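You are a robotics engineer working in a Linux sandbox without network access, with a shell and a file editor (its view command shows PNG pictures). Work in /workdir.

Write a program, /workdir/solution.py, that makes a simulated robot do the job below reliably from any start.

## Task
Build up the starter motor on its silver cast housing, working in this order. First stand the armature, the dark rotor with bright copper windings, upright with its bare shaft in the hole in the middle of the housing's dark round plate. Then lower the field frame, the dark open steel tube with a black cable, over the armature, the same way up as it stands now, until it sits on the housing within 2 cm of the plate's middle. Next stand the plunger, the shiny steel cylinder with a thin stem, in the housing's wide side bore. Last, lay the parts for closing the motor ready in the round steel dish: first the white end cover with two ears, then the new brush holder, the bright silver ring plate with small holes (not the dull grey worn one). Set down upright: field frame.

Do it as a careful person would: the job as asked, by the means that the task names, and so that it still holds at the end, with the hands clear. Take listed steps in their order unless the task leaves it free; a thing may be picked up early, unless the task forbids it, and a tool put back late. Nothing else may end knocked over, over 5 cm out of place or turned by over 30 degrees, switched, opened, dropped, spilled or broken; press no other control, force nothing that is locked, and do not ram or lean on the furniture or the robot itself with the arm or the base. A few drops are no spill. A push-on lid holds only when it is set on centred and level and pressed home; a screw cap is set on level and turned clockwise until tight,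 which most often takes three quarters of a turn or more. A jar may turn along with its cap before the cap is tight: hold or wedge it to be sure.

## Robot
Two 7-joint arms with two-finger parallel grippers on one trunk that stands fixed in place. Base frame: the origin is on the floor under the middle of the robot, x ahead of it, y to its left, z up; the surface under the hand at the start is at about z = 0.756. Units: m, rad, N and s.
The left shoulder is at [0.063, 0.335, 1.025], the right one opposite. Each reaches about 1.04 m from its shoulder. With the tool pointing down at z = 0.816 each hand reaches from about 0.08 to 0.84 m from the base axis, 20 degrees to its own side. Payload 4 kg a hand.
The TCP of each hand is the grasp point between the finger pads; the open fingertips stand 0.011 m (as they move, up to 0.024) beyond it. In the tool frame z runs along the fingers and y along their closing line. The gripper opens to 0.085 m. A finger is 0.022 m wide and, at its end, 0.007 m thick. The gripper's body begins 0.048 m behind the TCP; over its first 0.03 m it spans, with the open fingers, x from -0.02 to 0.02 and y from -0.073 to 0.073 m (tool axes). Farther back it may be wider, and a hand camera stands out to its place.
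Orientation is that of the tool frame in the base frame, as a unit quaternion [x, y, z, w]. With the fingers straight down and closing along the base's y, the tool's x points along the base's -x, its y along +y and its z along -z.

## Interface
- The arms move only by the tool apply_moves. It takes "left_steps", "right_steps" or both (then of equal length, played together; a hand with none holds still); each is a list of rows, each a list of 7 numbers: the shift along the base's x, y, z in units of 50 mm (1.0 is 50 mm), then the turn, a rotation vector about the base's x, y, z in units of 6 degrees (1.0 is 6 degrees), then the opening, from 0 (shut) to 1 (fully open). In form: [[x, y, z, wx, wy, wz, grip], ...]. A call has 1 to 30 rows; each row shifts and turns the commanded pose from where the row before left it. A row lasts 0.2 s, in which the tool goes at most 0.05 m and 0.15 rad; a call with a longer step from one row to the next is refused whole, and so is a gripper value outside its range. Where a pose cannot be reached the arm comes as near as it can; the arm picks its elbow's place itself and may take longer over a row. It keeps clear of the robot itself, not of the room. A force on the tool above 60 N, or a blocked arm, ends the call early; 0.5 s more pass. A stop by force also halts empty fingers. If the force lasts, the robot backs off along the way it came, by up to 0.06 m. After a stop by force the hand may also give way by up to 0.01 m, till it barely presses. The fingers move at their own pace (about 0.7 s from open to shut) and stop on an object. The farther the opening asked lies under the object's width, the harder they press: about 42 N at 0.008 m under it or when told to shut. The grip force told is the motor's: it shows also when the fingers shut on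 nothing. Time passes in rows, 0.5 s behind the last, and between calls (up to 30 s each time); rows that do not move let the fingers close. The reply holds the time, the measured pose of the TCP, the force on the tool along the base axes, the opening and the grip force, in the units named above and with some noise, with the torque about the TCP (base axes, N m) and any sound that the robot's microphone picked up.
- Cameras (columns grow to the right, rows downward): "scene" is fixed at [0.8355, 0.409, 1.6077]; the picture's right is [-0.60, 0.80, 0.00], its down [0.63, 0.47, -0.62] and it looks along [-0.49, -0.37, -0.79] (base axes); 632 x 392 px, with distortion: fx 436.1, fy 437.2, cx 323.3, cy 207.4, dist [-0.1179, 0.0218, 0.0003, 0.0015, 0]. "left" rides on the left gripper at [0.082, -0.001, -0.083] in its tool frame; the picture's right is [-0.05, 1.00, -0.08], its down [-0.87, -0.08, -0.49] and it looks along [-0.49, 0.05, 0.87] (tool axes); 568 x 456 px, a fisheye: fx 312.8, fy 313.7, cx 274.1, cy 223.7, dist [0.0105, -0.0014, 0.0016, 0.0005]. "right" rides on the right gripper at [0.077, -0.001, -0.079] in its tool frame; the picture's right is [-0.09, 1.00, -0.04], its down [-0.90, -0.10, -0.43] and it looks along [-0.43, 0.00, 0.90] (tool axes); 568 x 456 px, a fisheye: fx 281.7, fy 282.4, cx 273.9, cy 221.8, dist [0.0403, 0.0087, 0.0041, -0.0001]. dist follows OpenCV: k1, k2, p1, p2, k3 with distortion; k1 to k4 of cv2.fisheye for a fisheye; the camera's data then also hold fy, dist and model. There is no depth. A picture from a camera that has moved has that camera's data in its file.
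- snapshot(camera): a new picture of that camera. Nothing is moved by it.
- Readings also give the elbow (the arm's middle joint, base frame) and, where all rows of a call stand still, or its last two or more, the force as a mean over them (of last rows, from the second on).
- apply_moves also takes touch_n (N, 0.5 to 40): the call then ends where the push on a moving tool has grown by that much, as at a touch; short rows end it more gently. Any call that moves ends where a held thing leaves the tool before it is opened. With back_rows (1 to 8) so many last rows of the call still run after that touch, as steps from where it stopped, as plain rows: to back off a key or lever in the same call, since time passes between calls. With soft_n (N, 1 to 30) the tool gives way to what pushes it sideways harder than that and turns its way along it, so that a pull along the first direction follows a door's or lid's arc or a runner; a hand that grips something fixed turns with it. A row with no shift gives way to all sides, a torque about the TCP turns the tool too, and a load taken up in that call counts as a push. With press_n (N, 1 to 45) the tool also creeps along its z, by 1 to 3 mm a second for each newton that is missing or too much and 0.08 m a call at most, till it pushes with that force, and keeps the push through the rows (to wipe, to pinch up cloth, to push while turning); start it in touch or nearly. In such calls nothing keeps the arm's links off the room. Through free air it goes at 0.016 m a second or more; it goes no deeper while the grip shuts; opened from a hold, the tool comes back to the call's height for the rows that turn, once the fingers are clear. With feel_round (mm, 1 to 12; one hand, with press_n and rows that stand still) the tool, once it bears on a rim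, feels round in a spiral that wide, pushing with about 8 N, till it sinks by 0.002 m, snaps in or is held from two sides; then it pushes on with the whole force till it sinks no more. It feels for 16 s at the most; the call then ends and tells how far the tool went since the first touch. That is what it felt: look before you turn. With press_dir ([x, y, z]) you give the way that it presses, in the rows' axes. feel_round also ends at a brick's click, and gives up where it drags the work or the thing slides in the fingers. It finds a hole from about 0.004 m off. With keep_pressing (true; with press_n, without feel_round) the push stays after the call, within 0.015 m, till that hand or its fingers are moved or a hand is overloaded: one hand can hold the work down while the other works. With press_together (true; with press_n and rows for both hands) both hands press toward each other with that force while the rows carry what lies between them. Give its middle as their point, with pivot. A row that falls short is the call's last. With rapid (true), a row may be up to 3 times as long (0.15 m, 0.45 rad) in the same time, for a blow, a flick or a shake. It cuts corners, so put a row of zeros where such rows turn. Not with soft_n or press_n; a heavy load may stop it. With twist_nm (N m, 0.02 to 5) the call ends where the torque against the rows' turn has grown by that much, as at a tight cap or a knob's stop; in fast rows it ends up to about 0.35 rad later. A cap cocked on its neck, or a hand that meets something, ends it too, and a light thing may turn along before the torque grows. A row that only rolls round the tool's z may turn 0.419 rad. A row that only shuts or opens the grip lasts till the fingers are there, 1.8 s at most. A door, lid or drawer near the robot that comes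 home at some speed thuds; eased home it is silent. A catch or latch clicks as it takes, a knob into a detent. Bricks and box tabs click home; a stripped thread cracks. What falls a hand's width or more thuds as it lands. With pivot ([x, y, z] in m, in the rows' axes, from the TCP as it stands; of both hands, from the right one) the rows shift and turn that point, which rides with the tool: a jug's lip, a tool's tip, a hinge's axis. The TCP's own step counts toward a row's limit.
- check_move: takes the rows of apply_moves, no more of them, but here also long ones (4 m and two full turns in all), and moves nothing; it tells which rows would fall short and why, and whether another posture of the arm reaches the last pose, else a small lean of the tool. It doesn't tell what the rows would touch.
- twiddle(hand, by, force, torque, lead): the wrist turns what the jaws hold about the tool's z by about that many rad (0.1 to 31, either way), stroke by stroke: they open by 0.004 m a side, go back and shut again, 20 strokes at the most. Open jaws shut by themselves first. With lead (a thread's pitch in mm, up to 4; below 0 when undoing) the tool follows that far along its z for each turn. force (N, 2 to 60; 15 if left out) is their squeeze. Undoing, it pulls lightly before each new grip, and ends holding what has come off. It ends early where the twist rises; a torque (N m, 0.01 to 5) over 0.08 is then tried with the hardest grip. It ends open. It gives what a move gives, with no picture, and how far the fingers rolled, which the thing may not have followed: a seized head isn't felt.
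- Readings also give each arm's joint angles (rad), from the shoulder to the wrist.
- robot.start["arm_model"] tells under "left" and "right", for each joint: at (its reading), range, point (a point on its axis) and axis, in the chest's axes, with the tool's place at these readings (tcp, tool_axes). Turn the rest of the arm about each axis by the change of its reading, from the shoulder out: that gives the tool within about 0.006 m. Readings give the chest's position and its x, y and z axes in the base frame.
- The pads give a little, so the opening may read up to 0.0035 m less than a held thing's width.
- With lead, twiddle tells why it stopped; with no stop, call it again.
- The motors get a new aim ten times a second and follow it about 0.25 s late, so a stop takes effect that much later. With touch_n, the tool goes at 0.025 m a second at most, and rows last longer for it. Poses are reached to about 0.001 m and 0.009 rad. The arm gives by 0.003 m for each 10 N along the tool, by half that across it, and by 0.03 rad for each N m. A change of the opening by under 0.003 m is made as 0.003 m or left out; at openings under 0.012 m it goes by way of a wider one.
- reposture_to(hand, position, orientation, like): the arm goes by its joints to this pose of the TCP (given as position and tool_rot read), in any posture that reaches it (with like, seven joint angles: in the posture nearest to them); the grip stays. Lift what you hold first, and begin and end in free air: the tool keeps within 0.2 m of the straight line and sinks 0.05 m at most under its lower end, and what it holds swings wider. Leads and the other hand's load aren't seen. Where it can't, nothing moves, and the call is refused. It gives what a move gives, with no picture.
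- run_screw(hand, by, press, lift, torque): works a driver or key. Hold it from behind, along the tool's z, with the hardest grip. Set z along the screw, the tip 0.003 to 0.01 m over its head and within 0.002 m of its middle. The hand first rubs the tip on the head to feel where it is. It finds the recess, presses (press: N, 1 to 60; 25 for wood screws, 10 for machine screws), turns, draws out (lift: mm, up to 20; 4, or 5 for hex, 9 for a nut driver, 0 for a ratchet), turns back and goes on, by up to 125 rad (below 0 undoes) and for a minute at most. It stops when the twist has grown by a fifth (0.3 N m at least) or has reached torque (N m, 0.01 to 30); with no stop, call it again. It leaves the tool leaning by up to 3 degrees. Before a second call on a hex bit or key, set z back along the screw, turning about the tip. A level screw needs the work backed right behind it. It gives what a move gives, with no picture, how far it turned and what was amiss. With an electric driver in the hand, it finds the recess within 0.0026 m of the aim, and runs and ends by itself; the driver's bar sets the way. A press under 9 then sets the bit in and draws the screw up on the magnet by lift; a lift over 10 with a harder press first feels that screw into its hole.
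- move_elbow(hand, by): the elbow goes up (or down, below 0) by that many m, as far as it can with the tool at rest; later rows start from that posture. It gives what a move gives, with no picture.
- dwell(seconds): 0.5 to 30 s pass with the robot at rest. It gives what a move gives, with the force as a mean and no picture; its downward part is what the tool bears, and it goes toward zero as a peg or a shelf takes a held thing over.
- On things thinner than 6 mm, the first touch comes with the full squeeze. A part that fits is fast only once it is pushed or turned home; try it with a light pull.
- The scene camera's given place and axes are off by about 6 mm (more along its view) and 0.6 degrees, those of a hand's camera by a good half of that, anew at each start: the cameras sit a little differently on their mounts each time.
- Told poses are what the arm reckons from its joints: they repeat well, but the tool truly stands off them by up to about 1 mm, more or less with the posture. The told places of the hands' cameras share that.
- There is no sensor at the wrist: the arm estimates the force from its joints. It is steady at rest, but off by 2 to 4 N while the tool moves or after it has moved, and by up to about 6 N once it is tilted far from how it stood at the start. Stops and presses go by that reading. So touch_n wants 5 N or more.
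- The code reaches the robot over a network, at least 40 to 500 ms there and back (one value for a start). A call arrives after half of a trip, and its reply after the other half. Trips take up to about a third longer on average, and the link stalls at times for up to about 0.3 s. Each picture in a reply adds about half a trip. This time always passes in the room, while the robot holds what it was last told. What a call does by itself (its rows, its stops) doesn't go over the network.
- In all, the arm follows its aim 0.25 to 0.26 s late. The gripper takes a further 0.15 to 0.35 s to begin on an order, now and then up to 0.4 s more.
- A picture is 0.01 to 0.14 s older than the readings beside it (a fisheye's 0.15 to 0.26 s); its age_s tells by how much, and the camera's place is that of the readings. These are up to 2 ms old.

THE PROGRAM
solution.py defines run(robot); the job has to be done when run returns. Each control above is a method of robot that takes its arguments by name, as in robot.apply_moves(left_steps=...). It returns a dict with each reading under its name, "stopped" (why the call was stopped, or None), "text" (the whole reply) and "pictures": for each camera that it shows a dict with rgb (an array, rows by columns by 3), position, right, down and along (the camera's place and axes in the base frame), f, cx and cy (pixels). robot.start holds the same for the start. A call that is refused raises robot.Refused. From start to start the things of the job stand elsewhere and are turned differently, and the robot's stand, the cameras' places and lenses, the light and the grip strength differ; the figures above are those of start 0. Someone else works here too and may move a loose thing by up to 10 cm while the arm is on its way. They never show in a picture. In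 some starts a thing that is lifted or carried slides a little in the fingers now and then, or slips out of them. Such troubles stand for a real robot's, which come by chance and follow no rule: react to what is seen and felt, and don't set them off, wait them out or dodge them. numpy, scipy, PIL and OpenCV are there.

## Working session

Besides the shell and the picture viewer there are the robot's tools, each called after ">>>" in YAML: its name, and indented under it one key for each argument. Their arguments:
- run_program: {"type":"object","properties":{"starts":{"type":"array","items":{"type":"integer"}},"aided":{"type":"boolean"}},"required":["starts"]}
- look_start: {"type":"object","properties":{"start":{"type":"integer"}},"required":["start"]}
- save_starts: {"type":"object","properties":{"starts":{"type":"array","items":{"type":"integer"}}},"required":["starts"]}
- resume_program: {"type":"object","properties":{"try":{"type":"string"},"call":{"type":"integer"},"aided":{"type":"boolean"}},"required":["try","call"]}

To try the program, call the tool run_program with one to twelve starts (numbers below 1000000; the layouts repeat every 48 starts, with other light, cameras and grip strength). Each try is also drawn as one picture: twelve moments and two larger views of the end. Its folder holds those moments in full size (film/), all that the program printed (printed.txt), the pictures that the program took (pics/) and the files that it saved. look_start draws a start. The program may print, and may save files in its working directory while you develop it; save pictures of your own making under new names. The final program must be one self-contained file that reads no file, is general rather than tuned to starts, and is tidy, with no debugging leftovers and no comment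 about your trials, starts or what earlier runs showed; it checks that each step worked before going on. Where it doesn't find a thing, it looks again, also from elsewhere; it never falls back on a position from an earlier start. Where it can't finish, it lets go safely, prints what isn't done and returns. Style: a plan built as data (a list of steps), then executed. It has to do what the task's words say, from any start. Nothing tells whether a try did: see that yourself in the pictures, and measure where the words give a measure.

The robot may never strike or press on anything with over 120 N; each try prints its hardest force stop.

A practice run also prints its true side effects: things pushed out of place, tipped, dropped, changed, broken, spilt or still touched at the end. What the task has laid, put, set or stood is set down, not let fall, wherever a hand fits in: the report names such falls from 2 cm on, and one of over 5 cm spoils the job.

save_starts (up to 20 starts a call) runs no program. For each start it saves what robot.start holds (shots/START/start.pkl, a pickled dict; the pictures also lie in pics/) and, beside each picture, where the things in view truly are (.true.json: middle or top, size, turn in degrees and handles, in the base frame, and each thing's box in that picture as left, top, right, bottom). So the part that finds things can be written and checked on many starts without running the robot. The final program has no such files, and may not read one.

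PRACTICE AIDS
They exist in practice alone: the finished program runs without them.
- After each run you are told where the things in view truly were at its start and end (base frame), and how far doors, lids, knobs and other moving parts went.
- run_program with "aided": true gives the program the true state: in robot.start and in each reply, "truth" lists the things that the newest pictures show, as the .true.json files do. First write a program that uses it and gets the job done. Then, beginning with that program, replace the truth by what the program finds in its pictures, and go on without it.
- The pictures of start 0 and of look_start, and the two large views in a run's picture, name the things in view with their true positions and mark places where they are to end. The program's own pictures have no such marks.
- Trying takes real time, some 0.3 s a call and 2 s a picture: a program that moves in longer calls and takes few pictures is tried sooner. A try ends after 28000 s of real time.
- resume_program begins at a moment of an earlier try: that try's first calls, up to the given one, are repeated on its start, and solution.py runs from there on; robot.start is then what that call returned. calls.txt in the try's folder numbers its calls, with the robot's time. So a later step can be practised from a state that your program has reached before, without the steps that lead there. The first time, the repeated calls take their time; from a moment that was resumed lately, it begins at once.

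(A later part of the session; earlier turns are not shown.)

```bash
cd /workdir/dev && ls && cat p1_core.py && cat p2_vision.py
```

```text
build.sh
c6.pkl
common.py
d6.pkl
d7.pkl
e.py
e1.py
ed.py
explore1.py
explore2.py
explore3.py
lib.py
mock.py
moves.sh
old
p1_core.py
p2_vision.py
p3_arms.py
p4_job.py
p9_debug.py
pecks.sh
resume.sh
sheet.py
show.py
smoke.py
sum.sh
surveys.pkl
t1.py
t10.py
t11.py
t12.py
t13.py
t14.py
t15.py
t15a.py
t16.py
t2.py
t3.py
t4.py
t5.py
t6.py
t7.py
t8.py
t9.py
x_block.py
x_feel.py
x_pl.py
x_pl2.py
x_q.py
x_resume.py
"""Builds up the starter motor on its housing and lays the closing parts in the dish."""
from contextlib import suppress
from dataclasses import dataclass, field
from itertools import combinations, product

import cv2
import numpy as np
from scipy import ndimage
from scipy.linalg import block_diag
from scipy.signal import correlate
from scipy.sparse import coo_matrix
from scipy.sparse.csgraph import connected_components
from scipy.spatial.distance import cdist
from scipy.spatial.transform import Rotation

MM = 0.001
UP = np.array([0.0, 0.0, 1.0])


class Trouble(Exception):
    """A step did not go as it should."""


# ---------------------------------------------------------------- geometry

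def unit(v):
    v = np.asarray(v, float)
    return v / np.maximum(np.linalg.norm(v, axis=-1, keepdims=True), 1e-12)


def length(v):
    return float(np.linalg.norm(v))


def wrap(degrees):
    return (degrees + 180.0) % 360.0 - 180.0


def bearing(v):
    return float(np.degrees(np.arctan2(v[1], v[0])))


def heading(degrees):
    angle = np.radians(degrees)
    return np.stack([np.cos(angle), np.sin(angle), np.zeros_like(angle)], -1)


def angle_between(a, b):
    return float(np.degrees(np.arctan2(length(np.cross(a, b)), np.dot(a, b))))


def turn(axis, degrees):
    return Rotation.from_rotvec(unit(axis) * degrees, degrees=True).as_matrix()


def swing(a, b):
    """The smallest rotation that takes direction a to direction b."""
    axis = np.cross(a, b)
    if length(axis) < 1e-9:
        axis = np.cross(a, [0.6, 0.8, 0.0])
    return turn(axis, angle_between(a, b))


def attitude(yaw, pitch=0.0):
    """Tool axes: fingers down, camera side towards yaw; a pitch above 0 lowers the camera."""
    return turn(UP, yaw) @ turn([0, 1, 0], pitch) @ np.diag([1.0, -1.0, -1.0])


@dataclass
class Pose:
    at: np.ndarray
    axes: np.ndarray = field(default_factory=lambda: np.eye(3))

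    def __matmul__(self, other):
        return Pose(self.at + self.axes @ other.at, self.axes @ other.axes)

    def __call__(self, points):
        return np.asarray(points) @ self.axes.T + self.at

    @property
    def z(self):
        return self.axes[:, 2]

    def inverse(self):
        return Pose(-self.axes.T @ self.at, self.axes.T)

    def shifted(self, by):
        return Pose(self.at + by, self.axes)

    def at_height(self, z):
        return Pose(np.array([self.at[0], self.at[1], z]), self.axes)

    def along(self, distance):
        return self.at + distance * self.z

    def turned(self, rotation, pivot):
        return Pose(pivot + rotation @ (self.at - pivot), rotation @ self.axes)

    def near(self, other, distance, degrees):
        twist = Rotation.from_matrix(self.axes.T @ other.axes).magnitude()
        return length(self.at - other.at) < distance and np.degrees(twist) < degrees

    def balls(self, balls):
        """Balls (x, y, z, radius), given in mm in this frame, in m in the outer one."""
        balls = np.reshape(balls, (-1, 4)) * MM
        return np.column_stack([self(balls[:, :3]), balls[:, 3]])


def small_motion(six):
    return Pose(np.array(six[:3], float), Rotation.from_rotvec(six[3:6]).as_matrix())


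# ---------------------------------------------------------------- cameras

def sample(image, pixels):
    """An image's values at a grid of pixel positions."""
    return cv2.remap(image, pixels.astype(np.float32), None, cv2.INTER_LINEAR)


class View:
    """One picture, with the pose and the lens of its camera."""

    def __init__(self, picture, side, correction=None):
        self.side = side
        self.rgb = np.ascontiguousarray(picture["rgb"], np.uint8)
        self.tone = np.log(cv2.GaussianBlur(self.rgb.astype(np.float32), (0, 0), 0.7) + 30)
        self.clear = np.zeros(self.rgb.shape[:2], np.float32)
        self.clear[4:-4, 4:-4] = 1
        axes = np.column_stack([picture["right"], picture["down"], picture["along"]])
        self.told = Pose(np.array(picture["position"], float), Rotation.from_matrix(axes).as_matrix())
        self.pose = self.told @ correction if correction else self.told
        self.focal = np.array([picture["f"], picture.get("fy", picture["f"])])
        self.middle = np.array([picture["cx"], picture["cy"]])
        self.dist = np.array(picture.get("dist", np.zeros(5)), float)
        self.fisheye = picture.get("model") == "fisheye"
        row, column = np.indices(self.clear.shape)
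        self.clear[np.hypot(column - self.middle[0], row - self.middle[1]) > self.focal[0]] = 0

    def blank(self, corners):
        """Leave out what a convex body with these corners hides."""
        edges = np.linspace(corners[:, None], corners[None], 6).reshape(-1, 3)
        cv2.fillConvexPoly(self.clear, cv2.convexHull(self.project(edges).round().astype(np.int32)), 0)

    def blank_balls(self, balls):
        """Leave out what these balls (x, y, z, radius) hide."""
        sizes = 1.2 * self.focal[0] * balls[:, 3] / np.linalg.norm(balls[:, :3] - self.pose.at, axis=1)
        for pixel, size in zip(self.project(balls[:, :3]), sizes):
            cv2.circle(self.clear, pixel.round().astype(int).tolist(), int(size) + 3, 0, -1)

    def project(self, points):
        x, y, z = np.moveaxis((points - self.pose.at) @ self.pose.axes, -1, 0)
        k = self.dist
        if self.fisheye:
            r = np.maximum(np.hypot(x, y), 1e-9)
            t = np.minimum(np.arctan2(r, z), 1.6)
            s = t * t
            gain = t * (1 + s * (k[0] + s * (k[1] + s * (k[2] + s * k[3])))) / r
            u, v = x * gain, y * gain
        else:
            z = np.maximum(z, 0.7 * np.hypot(x, y) + 1e-9)
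            x, y = x / z, y / z
            s = x * x + y * y
            gain = 1 + s * (k[0] + s * (k[1] + s * k[4]))
            u = x * gain + 2 * k[2] * x * y + k[3] * (s + 2 * x * x)
            v = y * gain + 2 * k[3] * x * y + k[2] * (s + 2 * y * y)
        return np.stack([u, v], -1) * self.focal + self.middle

    def drift(self, later, point, radius):
        """How far what lies round point has moved across the picture in a later view from the same place."""
        pixel, scale = self.project(point).tolist(), length(point - self.pose.at) / self.focal[0]
        half = int(radius / scale)
        patch = cv2.getRectSubPix(self.rgb, (2 * half, 2 * half), pixel)
        area = cv2.getRectSubPix(later.rgb, (4 * half, 4 * half), pixel)
        corner = cv2.minMaxLoc(cv2.matchTemplate(area, patch, cv2.TM_CCOEFF_NORMED))[3]
        return self.pose.axes[:, :2] @ np.subtract(corner, half) * scale

    def rays(self, pixels):
        """Directions through pixels of a hand's fisheye, in the camera's own axes."""
        uv = (pixels - self.middle) / self.focal
        bent = np.linalg.norm(uv, axis=-1, keepdims=True)
        k, t = self.dist, bent
        for _ in range(12):
            s = t * t
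            t = bent / (1 + s * (k[0] + s * (k[1] + s * (k[2] + s * k[3]))))
        return np.concatenate([unit(uv) * np.sin(t), np.cos(t)], -1)


def feature_tracks(views):
    """Spots seen in three views or more: for each sighting its view, its spot and its ray."""
    sift = cv2.SIFT_create(1500, contrastThreshold=0.012, enable_precise_upscale=True)
    found = [sift.detectAndCompute(cv2.cvtColor(v.rgb, cv2.COLOR_RGB2GRAY), None) for v in views]
    rays = [v.rays(np.array([k.pt for k in keys])) for v, (keys, _) in zip(views, found)]
    first = np.cumsum([0] + [len(r) for r in rays])
    links = []
    for a, b in combinations(range(len(views)), 2):
        matches = cv2.BFMatcher().knnMatch(found[a][1], found[b][1], k=2)
        pairs = [(m.queryIdx, m.trainIdx) for m, n in matches if m.distance < 0.75 * n.distance]
        i, j = np.array(pairs, int).reshape(-1, 2).T
        ray_a, ray_b = rays[a][i] @ views[a].told.axes.T, rays[b][j] @ views[b].told.axes.T
        base = views[b].told.at - views[a].told.at
        meet = np.abs(np.sum(unit(np.cross(base, ray_a)) * ray_b, 1)) < 0.06
        meet &= (ray_a - ray_b) @ base > 0
        links.append(np.column_stack([first[a] + i[meet], first[b] + j[meet]]))
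    links = np.vstack(links)
    graph = coo_matrix((np.ones(len(links)), tuple(links.T)), shape=(first[-1], first[-1]))
    spot = connected_components(graph, directed=False)[1]
    view = np.repeat(np.arange(len(views)), np.diff(first))
    once = np.unique(spot * len(views) + view, return_index=True)[1]
    once = once[np.bincount(spot[once])[spot[once]] >= 3]
    return view[once], np.unique(spot[once], return_inverse=True)[1], np.vstack(rays)[once]


def sums(index, values, count):
    total = np.zeros((count, *values.shape[1:]))
    np.add.at(total, index, values)
    return total


def adjust_bundle(views):
    """How far each camera truly stood off its told pose (six numbers a view), and the spots seen."""
    view, spot, ray = feature_tracks(views)
    if len(spot) < 200:
        raise Trouble("the hands' cameras show too little to be calibrated")
    count, spots, pixel = len(views), spot.max() + 1, 1 / views[0].focal[0]
    same_camera = np.array([[a.side == b.side for a in views] for b in views])
    mount_error = np.diag(np.square([0.003, 0.003, 0.008, 0.006, 0.006, 0.006]))
    arm_error = np.diag(np.square([0.0004] * 3 + [0.001] * 3))
    prior = np.linalg.inv(np.kron(same_camera, mount_error) + np.kron(np.eye(count), arm_error))
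    offsets, weight = np.zeros((count, 6)), np.ones(len(spot))
    for limit in np.array([10, 6, 3, 2, 1, 1, 0.6, 0.6, 0.6, 0.6]) * pixel:
        poses = [v.told @ small_motion(six) for v, six in zip(views, offsets)]
        eye, axes = np.array([p.at for p in poses])[view], np.array([p.axes for p in poses])[view]
        sight = np.einsum("nij,nj->ni", axes, ray)
        across = (np.eye(3) - sight[:, :, None] * sight[:, None, :]) * weight[:, None, None]
        points = np.linalg.solve(sums(spot, across, spots) + 1e-12 * np.eye(3),
                                 sums(spot, across @ eye[:, :, None], spots))[:, :, 0]
        local = np.einsum("nji,nj->ni", axes, points[spot] - eye)
        depth, seen = np.linalg.norm(local, axis=1), unit(local)
        miss = np.linalg.norm(seen - ray, axis=1)
        trust = 1 / (1 + (miss / limit) ** 2)
        weight = (trust / depth) ** 2
        gain = (trust / (0.4 * pixel))[:, None, None]
        by_shift = (np.eye(3) - seen[:, :, None] * seen[:, None, :]) / depth[:, None, None]
        by_spot = gain * (axes @ by_shift)
        by_view = -gain * np.concatenate([by_shift, np.cross(np.eye(3), seen[:, None, :])], 1)
        residue = gain * (seen - ray)[:, :, None]
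        coupling = np.zeros((spots, count, 6, 3))
        coupling[spot, view] = by_view @ by_spot.mT
        coupling = coupling.reshape(spots, -1, 3)
        reduced = coupling @ np.linalg.inv(sums(spot, by_spot @ by_spot.mT, spots) + 1e-3 * np.eye(3))
        stiffness = (block_diag(*sums(view, by_view @ by_view.mT, count)) + prior
                     - np.tensordot(reduced, coupling, ([0, 2], [0, 2])))
        pull = (sums(view, by_view @ residue, count).ravel() + prior @ offsets.ravel()
                - (reduced @ sums(spot, by_spot @ residue, spots)).sum(0).ravel())
        offsets -= np.linalg.solve(stiffness, pull).reshape(count, 6)
    return offsets, points[sums(spot, miss > pixel, spots) == 0]


# ---------------------------------------------------------------- the parts' shapes

@dataclass(frozen=True, eq=False)
class Shape:
    """A round part, in mm along its own axis from its foot.

    rims: circles that show as edges (radius, height, tone)
    walls: cylinders whose outline shows (radius, from, to, tone); a lying part is spotted by the first
    solids: cylinders that make up its bulk (radius, from, to, radius of the hollow)
    marks: the circles by which the standing part is spotted (radius, height, tone)
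    lugs: what stands out on its own x axis (radius, height, tone, number round the part)
    tint: a circle whose colour tells it from its like (radius, height, weights of red, green and blue)
    lumps: balls that cover what is not round (x, y, z, radius)
    weight: in N, where it matters to the arm
    flips: whether it may as well lie on its flat top
    Tone is 1 where the inside is lighter than the outside, -1 where it is darker, else 0.
    """
    name: str
    rims: tuple = ()
    walls: tuple = ()
    solids: tuple = ()
    marks: tuple = ()
    lugs: tuple = ()
    tint: tuple = ()
    lumps: tuple = ()
    weight: float = 0
    flips: bool = False

    @property
    def radius(self):
        return max(solid[0] for solid in self.solids) * MM

    @property
    def height(self):
        return max(solid[2] for solid in self.solids) * MM

    @property
    def can_lie(self):
        return self.height > 3 * self.radius


PLATE = Shape("housing",
              rims=((7, 82.3, -1), (39.9, 81.6, -1), (31, 86.1, -1), (54.9, 67.6, -1), (60.5, 67, 1)),
              solids=((39, 60, 81.5, 0), (60, 0, 65, 0)),
              marks=((7.3, 82, -1), (40, 79, -1), (60.3, 67, 1)))
BORE = Shape("side bore",
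             rims=((19.2, 75.2, -1), (31.5, 75.2, 1)),
             solids=((31.5, 0, 75, 19.2),),
             marks=((19.5, 75, -1), (31.5, 75, 1)))
HOUSING = (PLATE, BORE)
BORE_FROM_PLATE = 115 * MM
ARMATURE = Shape("armature",
                 rims=((8.2, 209, 1), (9.9, 209, -1), (28.9, 146.2, 1), (28.5, 72.8, -1)),
                 walls=((28.3, 74, 145, -1), (15, 175, 195, 0), (13, 202, 208, 0), (6.9, 2, 42, 0)),
                 solids=((6.75, 0, 44, 0), (15.5, 44, 52, 0), (24, 52, 72, 0), (28.5, 72, 147, 0),
                         (26, 147, 168, 0), (15, 168, 196, 0), (13, 201, 209, 0)),
                 marks=((28.5, 75, -1), (28.5, 105, -1), (28.5, 135, -1)),
                 tint=(5, 180, 0.6, -0.3, -0.3),
                 weight=11)
SHAFT = Shape("armature's shaft",
              walls=((6.8, 1, 7, 0), (6.8, 8, 14, 0), (6.8, 15, 24, 0), (6.8, 25, 42, 0)),
              solids=ARMATURE.solids)
FRAME = Shape("field frame",
              rims=((35, 135.1, -1), (38.1, 134.7, 0), (38.5, 1.5, -1), (30.5, 28, 1)),
              walls=((38.6, 4, 130, -1),),
              solids=((38.5, 1, 135, 35), (36, 28, 90, 30.5)),
              marks=((35, 135, -1), (38.5, 100, -1), (38.5, 30, -1)),
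              lugs=(52, 120, -1, 1),
              lumps=((42, 0, 120, 10), (50, 0, 120, 13), (55, -8, 100, 8), (56, -14, 75, 8), (59, -18, 50, 8),
                     (68, -21, 25, 8), (88, -23, 12, 8), (108, -24, 8, 8), (125, -25, 8, 8)),
              weight=16.5)
PLUNGER = Shape("plunger",
                rims=((11.3, 35, 0), (11.3, 76, 0)),
                walls=((11.3, 37, 74, 0), (2.5, 1, 18, 0), (5.8, 21, 33, -1), (3.6, 78, 89, 0), (8, 91, 99, 0)),
                solids=((2.5, 0, 35, 0), (11.3, 35, 76, 0), (3, 76, 100, 0)))
COVER = Shape("end cover",
              rims=((17.1, 37.2, 0), (41.3, 22.5, 1), (42.1, 1, 1)),
              walls=((42, 2, 20, 1),),
              solids=((41.5, 0, 22.5, 0), (17.5, 22, 37.5, 0)),
              marks=((41.5, 22, 1), (42, 8, 1)),
              lugs=(50, 16, 1, 2),
              lumps=((48, 0, 15, 7), (-48, 0, 15, 7)))
HOLDER = Shape("brush holder",
               rims=((37.6, 18.5, 0), (18.3, 18.5, 0)),
               solids=((37.5, 16.5, 18.5, 18.3), (31, 0, 16.5, 21)),
               marks=((37.5, 18.5, 1), (18.2, 18.5, -1)),
               lugs=(27, 0, 1, 4),
               tint=(28, 18.5, 0.3, 0.3, 0.3),
               flips=True)
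DISH = Shape("dish",
             rims=((74.8, 41.8, 0), (64, 13.5, 0)),
             solids=((64, 0, 13.5, 0), (75, 25, 41.8, 70)),
             marks=((74, 41.5, 0), (64, 13.5, 0)))
SHAPES = (PLATE, BORE, FRAME, ARMATURE, COVER, HOLDER, DISH, PLUNGER)


# ---------------------------------------------------------------- finding the parts

STANDING = (0.02, 0.02, 1e-5, 1e-5, 1e-5, 1e-5)
SIDEWAYS = (1e-5, 0.005, 1e-5, 1e-5, 1e-5, 1e-5)
LYING = (0.02, 0.02, 1e-5, 1e-5, 1e-5, 0.3)
LEVEL = (0.02, 0.02, 0.02, 1e-5, 1e-5, 1e-5)
LOOSE = (0.005, 0.005, 0.002, 0.08, 0.08, 0.02)
PINCHED = (0.005, 0.0015, 0.005, 0.002, 0.05, 0.002)
SURE, LIKELY = 0.55, 0.44


def hidden(shape, pose, points, eye):
    """Which points the part at this pose hides from the eye."""
    inward = pose.inverse()
    start = inward(points) / MM
    way = inward(eye) / MM - start
    radius, low, high, hollow = (np.array(shape.solids) + [-0.7, 0.7, -0.7, 0.7]).T[:, :, None]
    crossings = np.sort([(low - start[:, 2]) / way[:, 2], (high - start[:, 2]) / way[:, 2]], 0).clip(0, 1)
    nearest = np.clip(-np.sum(start[:, :2] * way[:, :2], 1) / np.sum(way[:, :2] ** 2, 1), *crossings)
    off_axis = np.linalg.norm(start[:, :2] + np.array([*crossings, nearest])[..., None] * way[:, :2], axis=-1)
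    return np.any((crossings[1] > crossings[0]) & (off_axis.min(0) < radius) & (off_axis.max(0) > hollow), 0)


def distances(shape, pose, points):
    """How far the points are from the bulk of the part at this pose."""
    x, y, z = pose.inverse()(points).T
    radius, low, high, hollow = np.array(shape.solids).T[:, :, None] * MM
    return np.hypot(np.hypot(x, y) - np.hypot(x, y).clip(hollow, radius), z - z.clip(low, high)).min(0)


def overlaps(shape, pose, others):
    """Whether the part at this pose would be inside one of the other things."""
    radius, low, high, hollow = max(shape.solids)
    core = pose(((radius + hollow) * heading(np.arange(0, 360, 40)) + (low + high) * UP) / 2 * MM)
    return any(np.median(distances(*thing, core)) == 0 for thing in others)


def outline(shape, pose, eye):
    """Points on the part's edges as the eye sees them, with each edge's run, outside and tone."""
    pieces = []
    for radius, height, tone in shape.rims:
        outside = heading(np.linspace(0, 360, int(12 + 1.3 * radius), endpoint=False))
        pieces.append((outside * radius + height * UP, np.cross(UP, outside), outside, tone))
    local = pose.inverse()(eye) / MM
    for radius, low, high, tone in shape.walls:
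        if length(local[:2]) > 1.3 * radius:
            heights = np.linspace(low, high, int(3 + (high - low) / 3))[:, None]
            for side in (1, -1):
                outside = heading(bearing(local) + side * np.degrees(np.arccos(radius / length(local[:2]))))
                pieces.append((outside * radius + heights * UP, UP, outside, tone))
    points, run, outside, tone = np.concatenate([np.broadcast_arrays(*piece) for piece in pieces], 1)
    return pose(points * MM), run @ pose.axes.T, outside @ pose.axes.T, tone[:, 0]


def in_sight(points, view, things):
    shown = sample(view.clear, view.project(points)[None])[0] > 0.99
    for shape, pose in things:
        shown &= ~hidden(shape, pose, points, view.pose.at)
    return shown


def edges(shape, pose, view, span, others):
    """For the outline's points in sight: the way to the edge found, its strength, and how they move."""
    points, run, outside, tone = outline(shape, pose, view.pose.at)
    shown = in_sight(points, view, [(shape, pose), *others])
    if not shown.any():
        return []
    points, run, outside, tone = (a[shown] for a in (points, run, outside, tone))
    pixel = view.project(points)
    flow = (view.project(points[:, None] + 1e-4 * np.eye(3)) - pixel[:, None]) / 1e-4
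    grain = np.maximum(view.focal[0] * 0.6 * MM / np.linalg.norm(points - view.pose.at, axis=1), 1)[:, None]
    tangent = unit(np.einsum("ni,nij->nj", run, flow))
    normal = tangent[:, ::-1] * [1, -1]
    normal *= np.where(np.einsum("ni,nij,nj->n", outside, flow, normal) < 0, -1, 1)[:, None]
    steps = np.arange(-span - 1, span + 1.01, 0.5)
    line = pixel[:, None] + steps[:, None] * (grain * normal)[:, None]
    profile = np.mean([sample(view.tone, line + aside * tangent[:, None]) for aside in (-1.2, 0, 1.2)], 0)
    fall = profile[:, :-2] - profile[:, 2:]
    strength = np.where(tone[:, None] == 0, np.sqrt(np.mean(fall ** 2, 2)), tone[:, None] * fall.mean(2))
    before, here, after = strength[:, :-2], strength[:, 1:-1], strength[:, 2:]
    peaks = np.where((here >= before) & (here >= after), here, 0)
    best = np.arange(len(points)), np.argmax(peaks * np.exp(-(steps[2:-2] / span) ** 2), 1)
    bend = np.minimum(before[best] - 2 * here[best] + after[best], -1e-6)
    offset = steps[2:-2][best[1]] + np.clip(0.25 * (before[best] - after[best]) / bend, -0.25, 0.25)
    by_shift = np.einsum("nij,nj->ni", flow, normal) / grain
    by_turn = np.cross(points - pose.along(shape.height / 2), by_shift)
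    return np.column_stack([offset, peaks[best], by_shift, by_turn])


def fit(shape, pose, views, freedom, others=(), axes=np.eye(3)):
    """Draws the part's pose onto its edges; also tells what share of its outline is borne out.

    freedom holds how far it may shift along the given axes (m) and turn about them (rad).
    """
    both = block_diag(axes, axes)
    stiffness, moved, share = both / np.square(freedom) @ both.T, np.zeros(6), 0.0
    for span in (6, 4, 3, 2, 2):
        found = np.array([row for view in views for row in edges(shape, pose, view, span, others)])
        if len(found) < 20:
            return pose, 0.0
        offset, sure, slope = found[:, 0], np.clip(found[:, 1] / 0.03, 0, 1) ** 2, found[:, 2:]
        step = np.zeros(6)
        for limit in np.array([1, 0.6, 0.4, 0.3]) * span:
            weight = sure / (1 + ((offset - slope @ step) / limit) ** 2) ** 2
            step = np.linalg.solve(slope.T * weight @ slope + stiffness, slope.T * weight @ offset - stiffness @ moved)
        middle = Pose(pose.along(shape.height / 2))
        pose, moved = middle @ small_motion(step) @ middle.inverse() @ pose, moved + step
        share = float(np.sum(sure * (np.abs(offset - slope @ step) < 1.2)) / (len(found) + 5))
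    return pose, share


def on_bench(pose):
    """The freedom of a part that rests on the bench in this pose."""
    return STANDING if abs(pose.z[2]) > 0.7 else LYING


def leanings(pose, pivot, angles):
    """The pose, and the pose leant by each of the angles: to all sides or, if it lies, end over end."""
    axes = heading(np.arange(0, 360, 45)) if on_bench(pose) is STANDING else np.outer((1, -1), pose.axes[:, 1])
    return [pose] + [pose.turned(turn(axis, angle), pivot) for angle in angles for axis in axes]


def tones(points, views, things, colour=(1, 1, 1)):
    """How much of the colour the points have in each view; masked where they are out of sight."""
    return np.ma.array([sample(view.tone, view.project(points)[None])[0] @ colour for view in views],
                       mask=[~in_sight(points, view, things) for view in views])


def tinge(shape, pose, views, others):
    """How much of its tint the part would have at this pose."""
    radius, height, *colour = shape.tint
    seen = tones(pose((radius * heading(np.arange(0, 360, 10)) + height * UP) * MM), views, others, colour)
    return np.median(seen.compressed()) if seen.count() else -np.inf


def face_lugs(shape, pose, views, others):
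    """The pose turned about its own axis till its x points at a lug."""
    radius, height, tone, number = shape.lugs
    angles = np.arange(0, 360, 3)
    seen = tone * tones(pose((radius * heading(angles) + height * UP) * MM), views, [(shape, pose), *others])
    likeness = np.array([np.percentile(column.compressed(), 10) if column.count() > 1 else seen.data.min()
                         for column in seen.T])
    likeness = ndimage.uniform_filter1d(likeness.reshape(number, -1).mean(0), 7, mode="wrap")
    return Pose(pose.at, pose.axes @ turn(UP, angles[np.argmax(likeness)]))


class Chart:
    """What some views show on level planes over a patch of the bench."""

    CELL = 0.002

    def __init__(self, views, low, high):
        self.views = views
        self.grid = np.stack(np.mgrid[low[0]:high[0]:self.CELL, low[1]:high[1]:self.CELL], -1)

    def slopes(self, z):
        """Edges on the plane at height z, where two views show it, as complex directions: with sign, and without."""
        points = np.dstack([self.grid, np.full(self.grid.shape[:2], z)])
        signed, unsigned, seen = 0, 0, 0.3
        for view in self.views:
            pixels = view.project(points)
            slope = np.gradient(cv2.GaussianBlur(sample(view.tone.mean(2), pixels), (0, 0), 0.7))
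            slope = slope[0] + 1j * slope[1]
            slope /= np.abs(slope) + 0.04
            shown = cv2.erode(sample(view.clear, pixels), np.ones((5, 5)))
            signed, unsigned, seen = signed + shown * slope, unsigned + shown * slope ** 2, seen + shown
        return np.array([signed, unsigned]) * (seen > 2) / seen

    def match(self, slopes, offsets, outside, tone):
        """How well edges at these offsets from each cell, facing these ways, are borne out."""
        facing = outside[:, 0] + 1j * outside[:, 1]
        chart, wanted = (slopes[0], -tone * facing) if tone else (slopes[1], facing ** 2)
        cells = np.round(offsets[:, :2] / self.CELL).astype(int)
        half = np.abs(cells).max()
        kernel = np.zeros((2 * half + 1,) * 2, complex)
        np.add.at(kernel, tuple((cells + half).T), wanted / len(wanted))
        return correlate(chart, kernel, "same", "fft").real

    def peaks(self, score, count):
        cells = np.argwhere(ndimage.maximum_filter(score, 15) == score)
        return [tuple(cell) for cell in cells[np.argsort(-score[tuple(cells.T)])[:count]]]

    def standing(self, shape, level, count=4):
        """Likely poses of a part that stands on its foot."""
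        outside = heading(np.arange(0, 360, 2))
        score = sum(self.match(self.slopes(level + height * MM), outside * radius * MM, outside, tone)
                    for radius, height, tone in shape.marks)
        return [Pose(np.append(self.grid[cell], level)) for cell in self.peaks(score, count)]

    def flipped(self, shape, level):
        """Likely poses of a part that lies on its flat top."""
        sunk = self.standing(shape, level - shape.height)
        return [Pose(pose.at, attitude(0)).at_height(level + shape.height) for pose in sunk]

    def lying(self, shape, level, count=4):
        """Likely poses of a part that lies on its side, either way round, with its x downward."""
        slopes = self.slopes(level + shape.radius)
        radius, low, high, tone = shape.walls[0]
        half, spread = (high - low) / 2 + 2, np.linspace(-1, 1, 30)[:, None]
        angles, scores = np.arange(0, 180, 7.5), []
        for way in heading(angles):
            across = np.cross(UP, way)
            sides = [(s * across * radius + spread * way * half, s * across) for s in (1, -1)]
            sides += [(s * way * half + spread * across * radius, s * way) for s in (1, -1)]
            offsets, outside = np.concatenate([np.broadcast_arrays(*side) for side in sides], 1)
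            scores.append(self.match(slopes, offsets * MM, outside, tone or 1))
        poses = []
        for cell, flip in product(self.peaks(np.max(scores, 0), count), (0, 180)):
            axes = turn(UP, angles[np.argmax([s[cell] for s in scores])] + flip) @ turn([0, 1, 0], 90)
            poses.append(Pose(np.append(self.grid[cell], level + shape.radius), axes) @ Pose(-(low + high) / 2 * MM * UP))
        return poses

    def propped(self, shape, level):
        """Likely poses of a part that has come to rest on or against something."""
        poses = self.lying if shape.can_lie else self.standing
        return [leant for above in (0.014, 0.035) for pose in poses(shape, level + above, 2)
                for leant in leanings(pose, pose.along(shape.height / 2), (15, 30))]
```

```bash
cd /workdir/dev && cat p3_arms.py
```

```text
# ---------------------------------------------------------------- arms

def fingertip_reach(width):
    """How far the fingertips stand beyond the TCP at this opening."""
    return 0.024 - 0.013 * (width / Hand.OPEN) ** 2.5


def gripper_bodies(width):
    """Corners of the gripper's convex pieces in the tool frame, at this opening."""
    half, tip = width / 2, fingertip_reach(width)
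    finger = list(product((-0.013, 0.013), (half - 0.002, half + 0.012), (tip - 0.04, tip + 0.002)))
    knuckle = list(product((-0.015, 0.015), (half, half + 0.029), (tip - 0.06, tip - 0.039)))
    link = [(x, y, z) for x in (-0.02, 0.02)
            for y, z in ((half, tip - 0.041), (half + 0.014, tip - 0.04), (0.004, -0.085), (0.076, -0.085))]
    palm = list(product((-0.034, 0.034), (-0.04, 0.04), (-0.09, -0.068)))
    return [np.array(piece) * [1, side, 1] for piece in (finger, knuckle, link, palm) for side in (1, -1)]


def hand_balls(width):
    """Balls (mm, tool frame) that cover the gripper at this opening, its camera and the wrist."""
    half, tip = width / 2 / MM, fingertip_reach(width) / MM
    finger = [(7, half + 4, tip - 4, 4), (5, half + 6, tip - 20, 7), (7, half + 12, tip - 46, 13)]
    return ([(sx * x, sy * y, z, r) for x, y, z, r in finger for sx in (1, -1) for sy in (1, -1)]
            + [(0, side * (0.6 * half + 28), -62, 21) for side in (1, -1)]
            + [(0, 0, -108, 43), (0, 0, -160, 47), (0, 0, -210, 47), (0, 0, -260, 50),
               (80, 0, -88, 25), (60, 0, -125, 30), (60, 0, -180, 48)])


class Hand:
    """One arm with its gripper, its camera and the part that it holds."""

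    OPEN = 0.085
    ROW_TIME = 0.2

    def __init__(self, robot, side, readings):
        self.robot, self.side, self.readings = robot, side, readings
        chest = Pose(np.array(readings["chest position"]), np.array(readings["chest axes"]).T)
        model = readings["arm_model"][side]
        joints = chest([*model["point"][1::2], model["tcp"]])
        self.shoulder, self.links = joints[0], np.linalg.norm(np.diff(joints, axis=0), axis=1)
        self.sign = np.sign(self.shoulder[1])
        self.home = Pose(self.shoulder + [0.33, 0.2 * self.sign, 0.11], attitude(0))
        self.mount = self.pose.inverse() @ View(readings["pictures"][side], side).told
        self.correction = Pose(np.zeros(3))
        self.opening = self.OPEN
        self.other = None  # the other hand
        self.part = None  # the shape that it holds
        self.grip = None  # how it took that part
        self.source = None  # where that part was before
        self.hold = None  # that part's pose in the tool frame
        self.claims = []  # tool poses that the other hand has to leave room for

    def read(self, name):
        return np.array(self.readings[f"{self.side}_{name}"], float)

    @property
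    def pose(self):
        return Pose(self.read("position"), Rotation.from_quat(self.read("tool_rot")).as_matrix())

    @property
    def width(self):
        return max(float(self.read("gripper_width")), 0.0)

    @property
    def holds(self):
        return bool(self.part) and self.width > self.opening + 0.003

    @property
    def load(self):
        """The pose of the part that it holds."""
        return self.pose @ self.hold

    @property
    def at_home(self):
        return length(self.pose.at - self.home.at) < 0.02

    def look(self):
        picture = self.robot.snapshot(camera=self.side)["pictures"][self.side]
        view = View(picture, self.side, self.correction)
        for corners in gripper_bodies(self.width):
            view.blank(self.pose(corners))
        view.blank_balls(self.other.balls())
        return view

    def aiming(self, target, axes, distance):
        """The tool pose at which the camera has target in the middle of its picture."""
        return Pose(target - axes @ self.mount.along(distance), axes)

    def joints(self, pose):
        """Where the elbow, held high, and the wrist are with the tool at this pose."""
        upper, fore, hand = self.links
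        wrist = pose.along(-hand)
        span, way = length(wrist - self.shoulder), unit(wrist - self.shoulder)
        ahead = (span ** 2 + upper ** 2 - fore ** 2) / (2 * span)
        return self.shoulder + ahead * way + np.sqrt(max(upper ** 2 - ahead ** 2, 1e-4)) * unit(UP - way[2] * way), wrist

    def balls(self, pose=None, width=None):
        """Balls that cover the whole arm: as it stands, or with the tool at this pose and opening."""
        elbow, wrist = self.joints(pose) if pose else (self.read("elbow"), self.pose.along(-self.links[2]))
        arm = [*np.linspace(wrist, elbow, 4), *np.linspace(elbow, self.shoulder, 5)[1:], self.shoulder - 0.1 * UP]
        return np.vstack([(pose or self.pose).balls(hand_balls(width or self.width)), [(*at, 0.062) for at in arm]])

    def strain(self, pose, weight=0):
        """How near to their limits (1) the stretch, the wrist's bend and twist and the shoulder's torque are."""
        elbow, wrist = self.joints(pose)
        forearm, reach = wrist - elbow, wrist - self.shoulder
        twist = angle_between(np.cross(reach, UP), swing(pose.z, forearm) @ pose.axes[:, 1])
        levers = (np.array([elbow, wrist, pose.at]) - self.shoulder) @ heading(bearing(reach))
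        torque = levers @ [19.5, 19.5, 10.8 + weight]
        return np.abs([length(reach) - 0.495, angle_between(forearm, pose.z), twist, torque]) / [0.23, 114, 165, 35.5]

    def coordinates(self, pose):
        """Position, lean and yaw, such that going straight between two keeps the wrist in range."""
        lean = swing(-UP, pose.z)
        outward = bearing(pose.along(-0.15) - self.shoulder)
        yaw = outward + wrap(bearing((lean.T @ pose.axes)[:, 0]) - outward)
        return np.concatenate([pose.at, Rotation.from_matrix(lean).as_rotvec(degrees=True), [yaw]])

    def between(self, start, goal, step, turn_step, eased=False):
        """Poses on the way to goal, at most step (m) and turn_step (degrees) apart."""
        first = self.coordinates(start)
        way = self.coordinates(goal) - first
        count = max(length(way[:3]) / step, length(way[3:]) / turn_step)
        paces = np.ones(max(int(np.ceil(count)), 1))
        if eased and count > 0.4:
            paces = np.concatenate([[0.5], paces[1:], [0.5]])
        return [Pose(c[:3], Rotation.from_rotvec(c[3:6], degrees=True).as_matrix() @ attitude(c[6]))
                for c in first + np.outer(np.cumsum(paces) / paces.sum(), way)]

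    def rows(self, goals, step, turn_step, eased):
        rows, last = [], self.pose
        for goal in goals:
            for here in self.between(last, goal, step, turn_step, eased):
                spin = Rotation.from_matrix(here.axes @ last.axes.T).as_rotvec(degrees=True)
                rows.append([*((here.at - last.at) / 0.05).tolist(), *(spin / 6).tolist(), self.opening / self.OPEN])
                last = here
        return rows

    def still(self, count):
        return [[0.0] * 6 + [self.opening / self.OPEN]] * count

    def play(self, rows, **options):
        """Runs the rows; gives why they were stopped, if they were."""
        for first in range(0, len(rows), 30):
            try:
                reply = self.robot.apply_moves(**{f"{self.side}_steps": rows[first:first + 30]}, **options)
            except self.robot.Refused as refusal:
                raise Trouble(f"a move was refused: {refusal}") from refusal
            self.readings.update(reply)
            if self.part and not self.holds and np.any(np.array(rows)[:, :6]):
                raise Trouble(f"the {self.part.name} has slipped from the fingers")
            if reply["stopped"]:
                return reply["stopped"]
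        return None

    def reaches(self, *goals):
        step = 0.04
        while len(rows := self.rows(goals, step, 300 * step, eased=False)) > 30:
            step *= 1.3
        try:
            reply = self.robot.check_move(**{f"{self.side}_steps": rows})
        except self.robot.Refused:
            return False
        return f"{self.side} hand would fall short" not in reply

    def go(self, *goals, speed=0.2):
        """Moves through free air and makes sure of arriving."""
        for way in (goals, goals[-1:], goals[-1:]):
            rows = self.rows(way, speed * self.ROW_TIME, min(8.0, 3.0 + 25 * speed), eased=True)
            if stopped := self.play(rows + self.still(2)):
                raise Trouble(stopped)
            if self.pose.near(goals[-1], 0.005, 4):
                return
            if not self.pose.near(goals[-1], 0.025, 45):
                break
        raise Trouble(f"the {self.side} arm fell short of its aim")

    def feel(self, goal, force, speed=0.02):
        """Moves slowly till something pushes back with that force; tells whether something did."""
        return bool(self.play(self.rows([goal], speed * self.ROW_TIME, 1.0, eased=False), touch_n=force))

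    def unwind(self):
        """Brings the arm home in its plain posture, by its joints, if it is not there or they have wandered."""
        outward = np.radians(bearing(self.home.at - self.shoulder))
        plain = np.array([-outward, 0.15, 0, 1.4, 0, 1.6, outward])
        if not self.at_home:
            self.play(self.rows([self.pose.at_height(self.home.at[2])], 0.02, 8, eased=True) + self.still(2))
        if self.pose.at[2] < self.home.at[2] - 0.06:
            raise Trouble(f"the {self.side} arm does not come clear")
        if not self.at_home or np.abs(self.read("joint angles") - plain).max() > 0.6:
            with suppress(self.robot.Refused):
                self.readings.update(self.robot.reposture_to(
                    hand=self.side, position=self.home.at.tolist(), like=plain.tolist(),
                    orientation=Rotation.from_matrix(self.home.axes).as_quat().tolist()))

    def set_opening(self, width, rows=4):
        self.opening = float(np.clip(width, 0.0, self.OPEN))
        self.play(self.still(rows))


# ---------------------------------------------------------------- the bench and what is on it

WORK_AREA = (0.28, -0.72), (1.0, 0.68)


class Scene:
    """The bench and the things of the job, as they were last seen."""

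    CLUTTER_HEIGHT = 0.27

    def __init__(self, hands):
        self.hands = hands
        self.bench = 0.756
        self.places = {}
        self.missed = {}  # where the things that have gone missing were before
        self.seats = {}  # what the parts that are in place rest in
        self.free = np.zeros(2)  # the stretch of y that the job takes up; clutter may stand beyond it

    def others(self, *shapes):
        """All things but these, resting or held, with their poses."""
        loads = {hand.part: hand.load for hand in self.hands if hand.part}
        return [(shape, pose) for shape, pose in {**self.places, **loads}.items() if shape not in shapes]

    def note(self, shape, pose):
        """Notes where the thing is; what rests in it has come along."""
        before = self.missed.pop(shape, self.places.get(shape))
        for part, seat in self.seats.items():
            if seat is shape and part in self.places:
                self.places[part] = self.places[part].shifted(pose.at - before.at)
        self.places[shape] = pose
        self.free = np.array([min(self.free[0], pose.at[1] - 0.14), max(self.free[1], pose.at[1] + 0.14)])

    def forget(self, *shapes):
        self.missed.update({shape: self.places.pop(shape) for shape in shapes if shape in self.places})

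    def settle(self, shape, views, resting=(), loose=(), least=SURE):
        """Notes the part at the best of the poses, on the bench or anyhow, if the views bear it out."""
        others = self.others(shape)
        found = [fit(shape, pose, views, on_bench(pose), others) for pose in resting]
        found += [(pose, share - 0.04) for pose, share in (fit(shape, pose, views, LOOSE, others) for pose in loose)]
        found = [(pose, share) for pose, share in found if share > least and not overlaps(shape, pose, others)]
        if shape.tint:
            found = [(pose, share + tinge(shape, pose, views, others)) for pose, share in found]
        pose, score = max(found, key=lambda item: item[1], default=(None, 0))
        if score > 0:
            self.note(shape, face_lugs(shape, pose, views, others) if shape.lugs and resting else pose)
        return score > 0

    def anchor(self, views, shape):
        """Shifts each view so that it shows this thing just where it is noted."""
        for view in views:
            seen, share = fit(shape, self.places[shape], [view], STANDING, [*self.others(shape), *self.missed.items()])
            if share > SURE:
                view.pose = view.pose.shifted(self.places[shape].at - seen.at)

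    def spot(self, shape, chart, loose=()):
        """Looks for the part all over the chart, and notes it if it is there."""
        poses = chart.standing(shape, self.bench) if shape.marks else []
        poses += chart.flipped(shape, self.bench) if shape.flips else []
        poses += chart.lying(shape, self.bench) if shape.can_lie else []
        if shape is BORE and PLATE in self.places:
            poses = [p for p in poses if abs(length(p.at - self.places[PLATE].at) - BORE_FROM_PLATE) < 0.01]
        propped = chart.propped(shape, self.bench) if loose else []
        return self.settle(shape, chart.views, poses, [*loose, *propped])

    def gaps(self, hand, balls, skip=()):
        """How far each ball is from the bench, the parts, the other arm and where unknown things may stand.

        That is to both sides of the job, and anywhere while a thing is missing.
        """
        points, (x, y, z), other = balls[:, :3], balls[:, :3].T, hand.other
        arms = [other.balls(pose) + [0, 0, 0, 0.02] for pose in (None, *other.claims)]
        lumps = np.vstack([pose.balls(shape.lumps) for shape, pose in self.places.items()] + arms)
        inside = np.zeros_like(y) if self.missed else np.minimum(y - self.free[0], self.free[1] - y)
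        unknown = np.max([inside, WORK_AREA[0][0] - x, z - self.bench - self.CLUTTER_HEIGHT, balls[:, 3] + 0.008], 0)
        gaps = [z - self.bench, (cdist(points, lumps[:, :3]) - lumps[:, 3]).min(1), unknown]
        gaps += [distances(shape, pose, points) for shape, pose in self.places.items() if shape not in skip]
        return np.min(gaps, 0) - balls[:, 3]

    def cost(self, hand, pose, width, skip=(), weight=0):
        """How awkward this tool pose is; infinite where it is out of reach or touches anything but skip."""
        strain = hand.strain(pose, weight)
        if strain.max() > 1:
            return np.inf
        balls = hand.balls(pose, width)
        gaps = self.gaps(hand, balls, skip)
        if gaps.min() < 0:
            return np.inf
        effort = np.sum(0.3 * strain ** 2 + 2 * strain ** 8) + 30 * max(strain[3] - 0.94, 0)
        return effort + np.sum(np.maximum(1 - gaps / balls[:, 3], 0) ** 2)

    def room(self, hand, pose):
        """The least gap round the arm and its load at this pose; below 0 where it is out of reach."""
        if hand.strain(pose).max() > 1.03:
            return -1.0
        balls = [hand.balls(pose, max(hand.opening, hand.width))]
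        if hand.part:
            rims = [(*point[:2], z, 10) for radius, *ends in hand.part.solids for z in ends
                    for point in radius * heading(np.arange(0, 360, 45))]
            balls.append((pose @ hand.hold).balls([*rims, *hand.part.lumps]))
        return self.gaps(hand, np.vstack(balls)).min()

    def route(self, hand, goal, least=0.005):
        """The lowest way to goal that keeps the arm and its load well clear of everything."""
        start, routes = hand.pose, []
        for z in np.arange(min(start.at[2], goal.at[2], self.bench + 0.4), self.bench + 0.52, 0.025):
            ends = [pose.at_height(max(z, pose.at[2])) for pose in (start, goal)]
            routes.append((min(self.room(hand, pose) for pose in hand.between(*ends, 0.02, 8)), [*ends, goal]))
            if routes[-1][0] > 0.02:
                break
        room, route = max(routes, key=lambda item: item[0])
        return route if room > least else None
```

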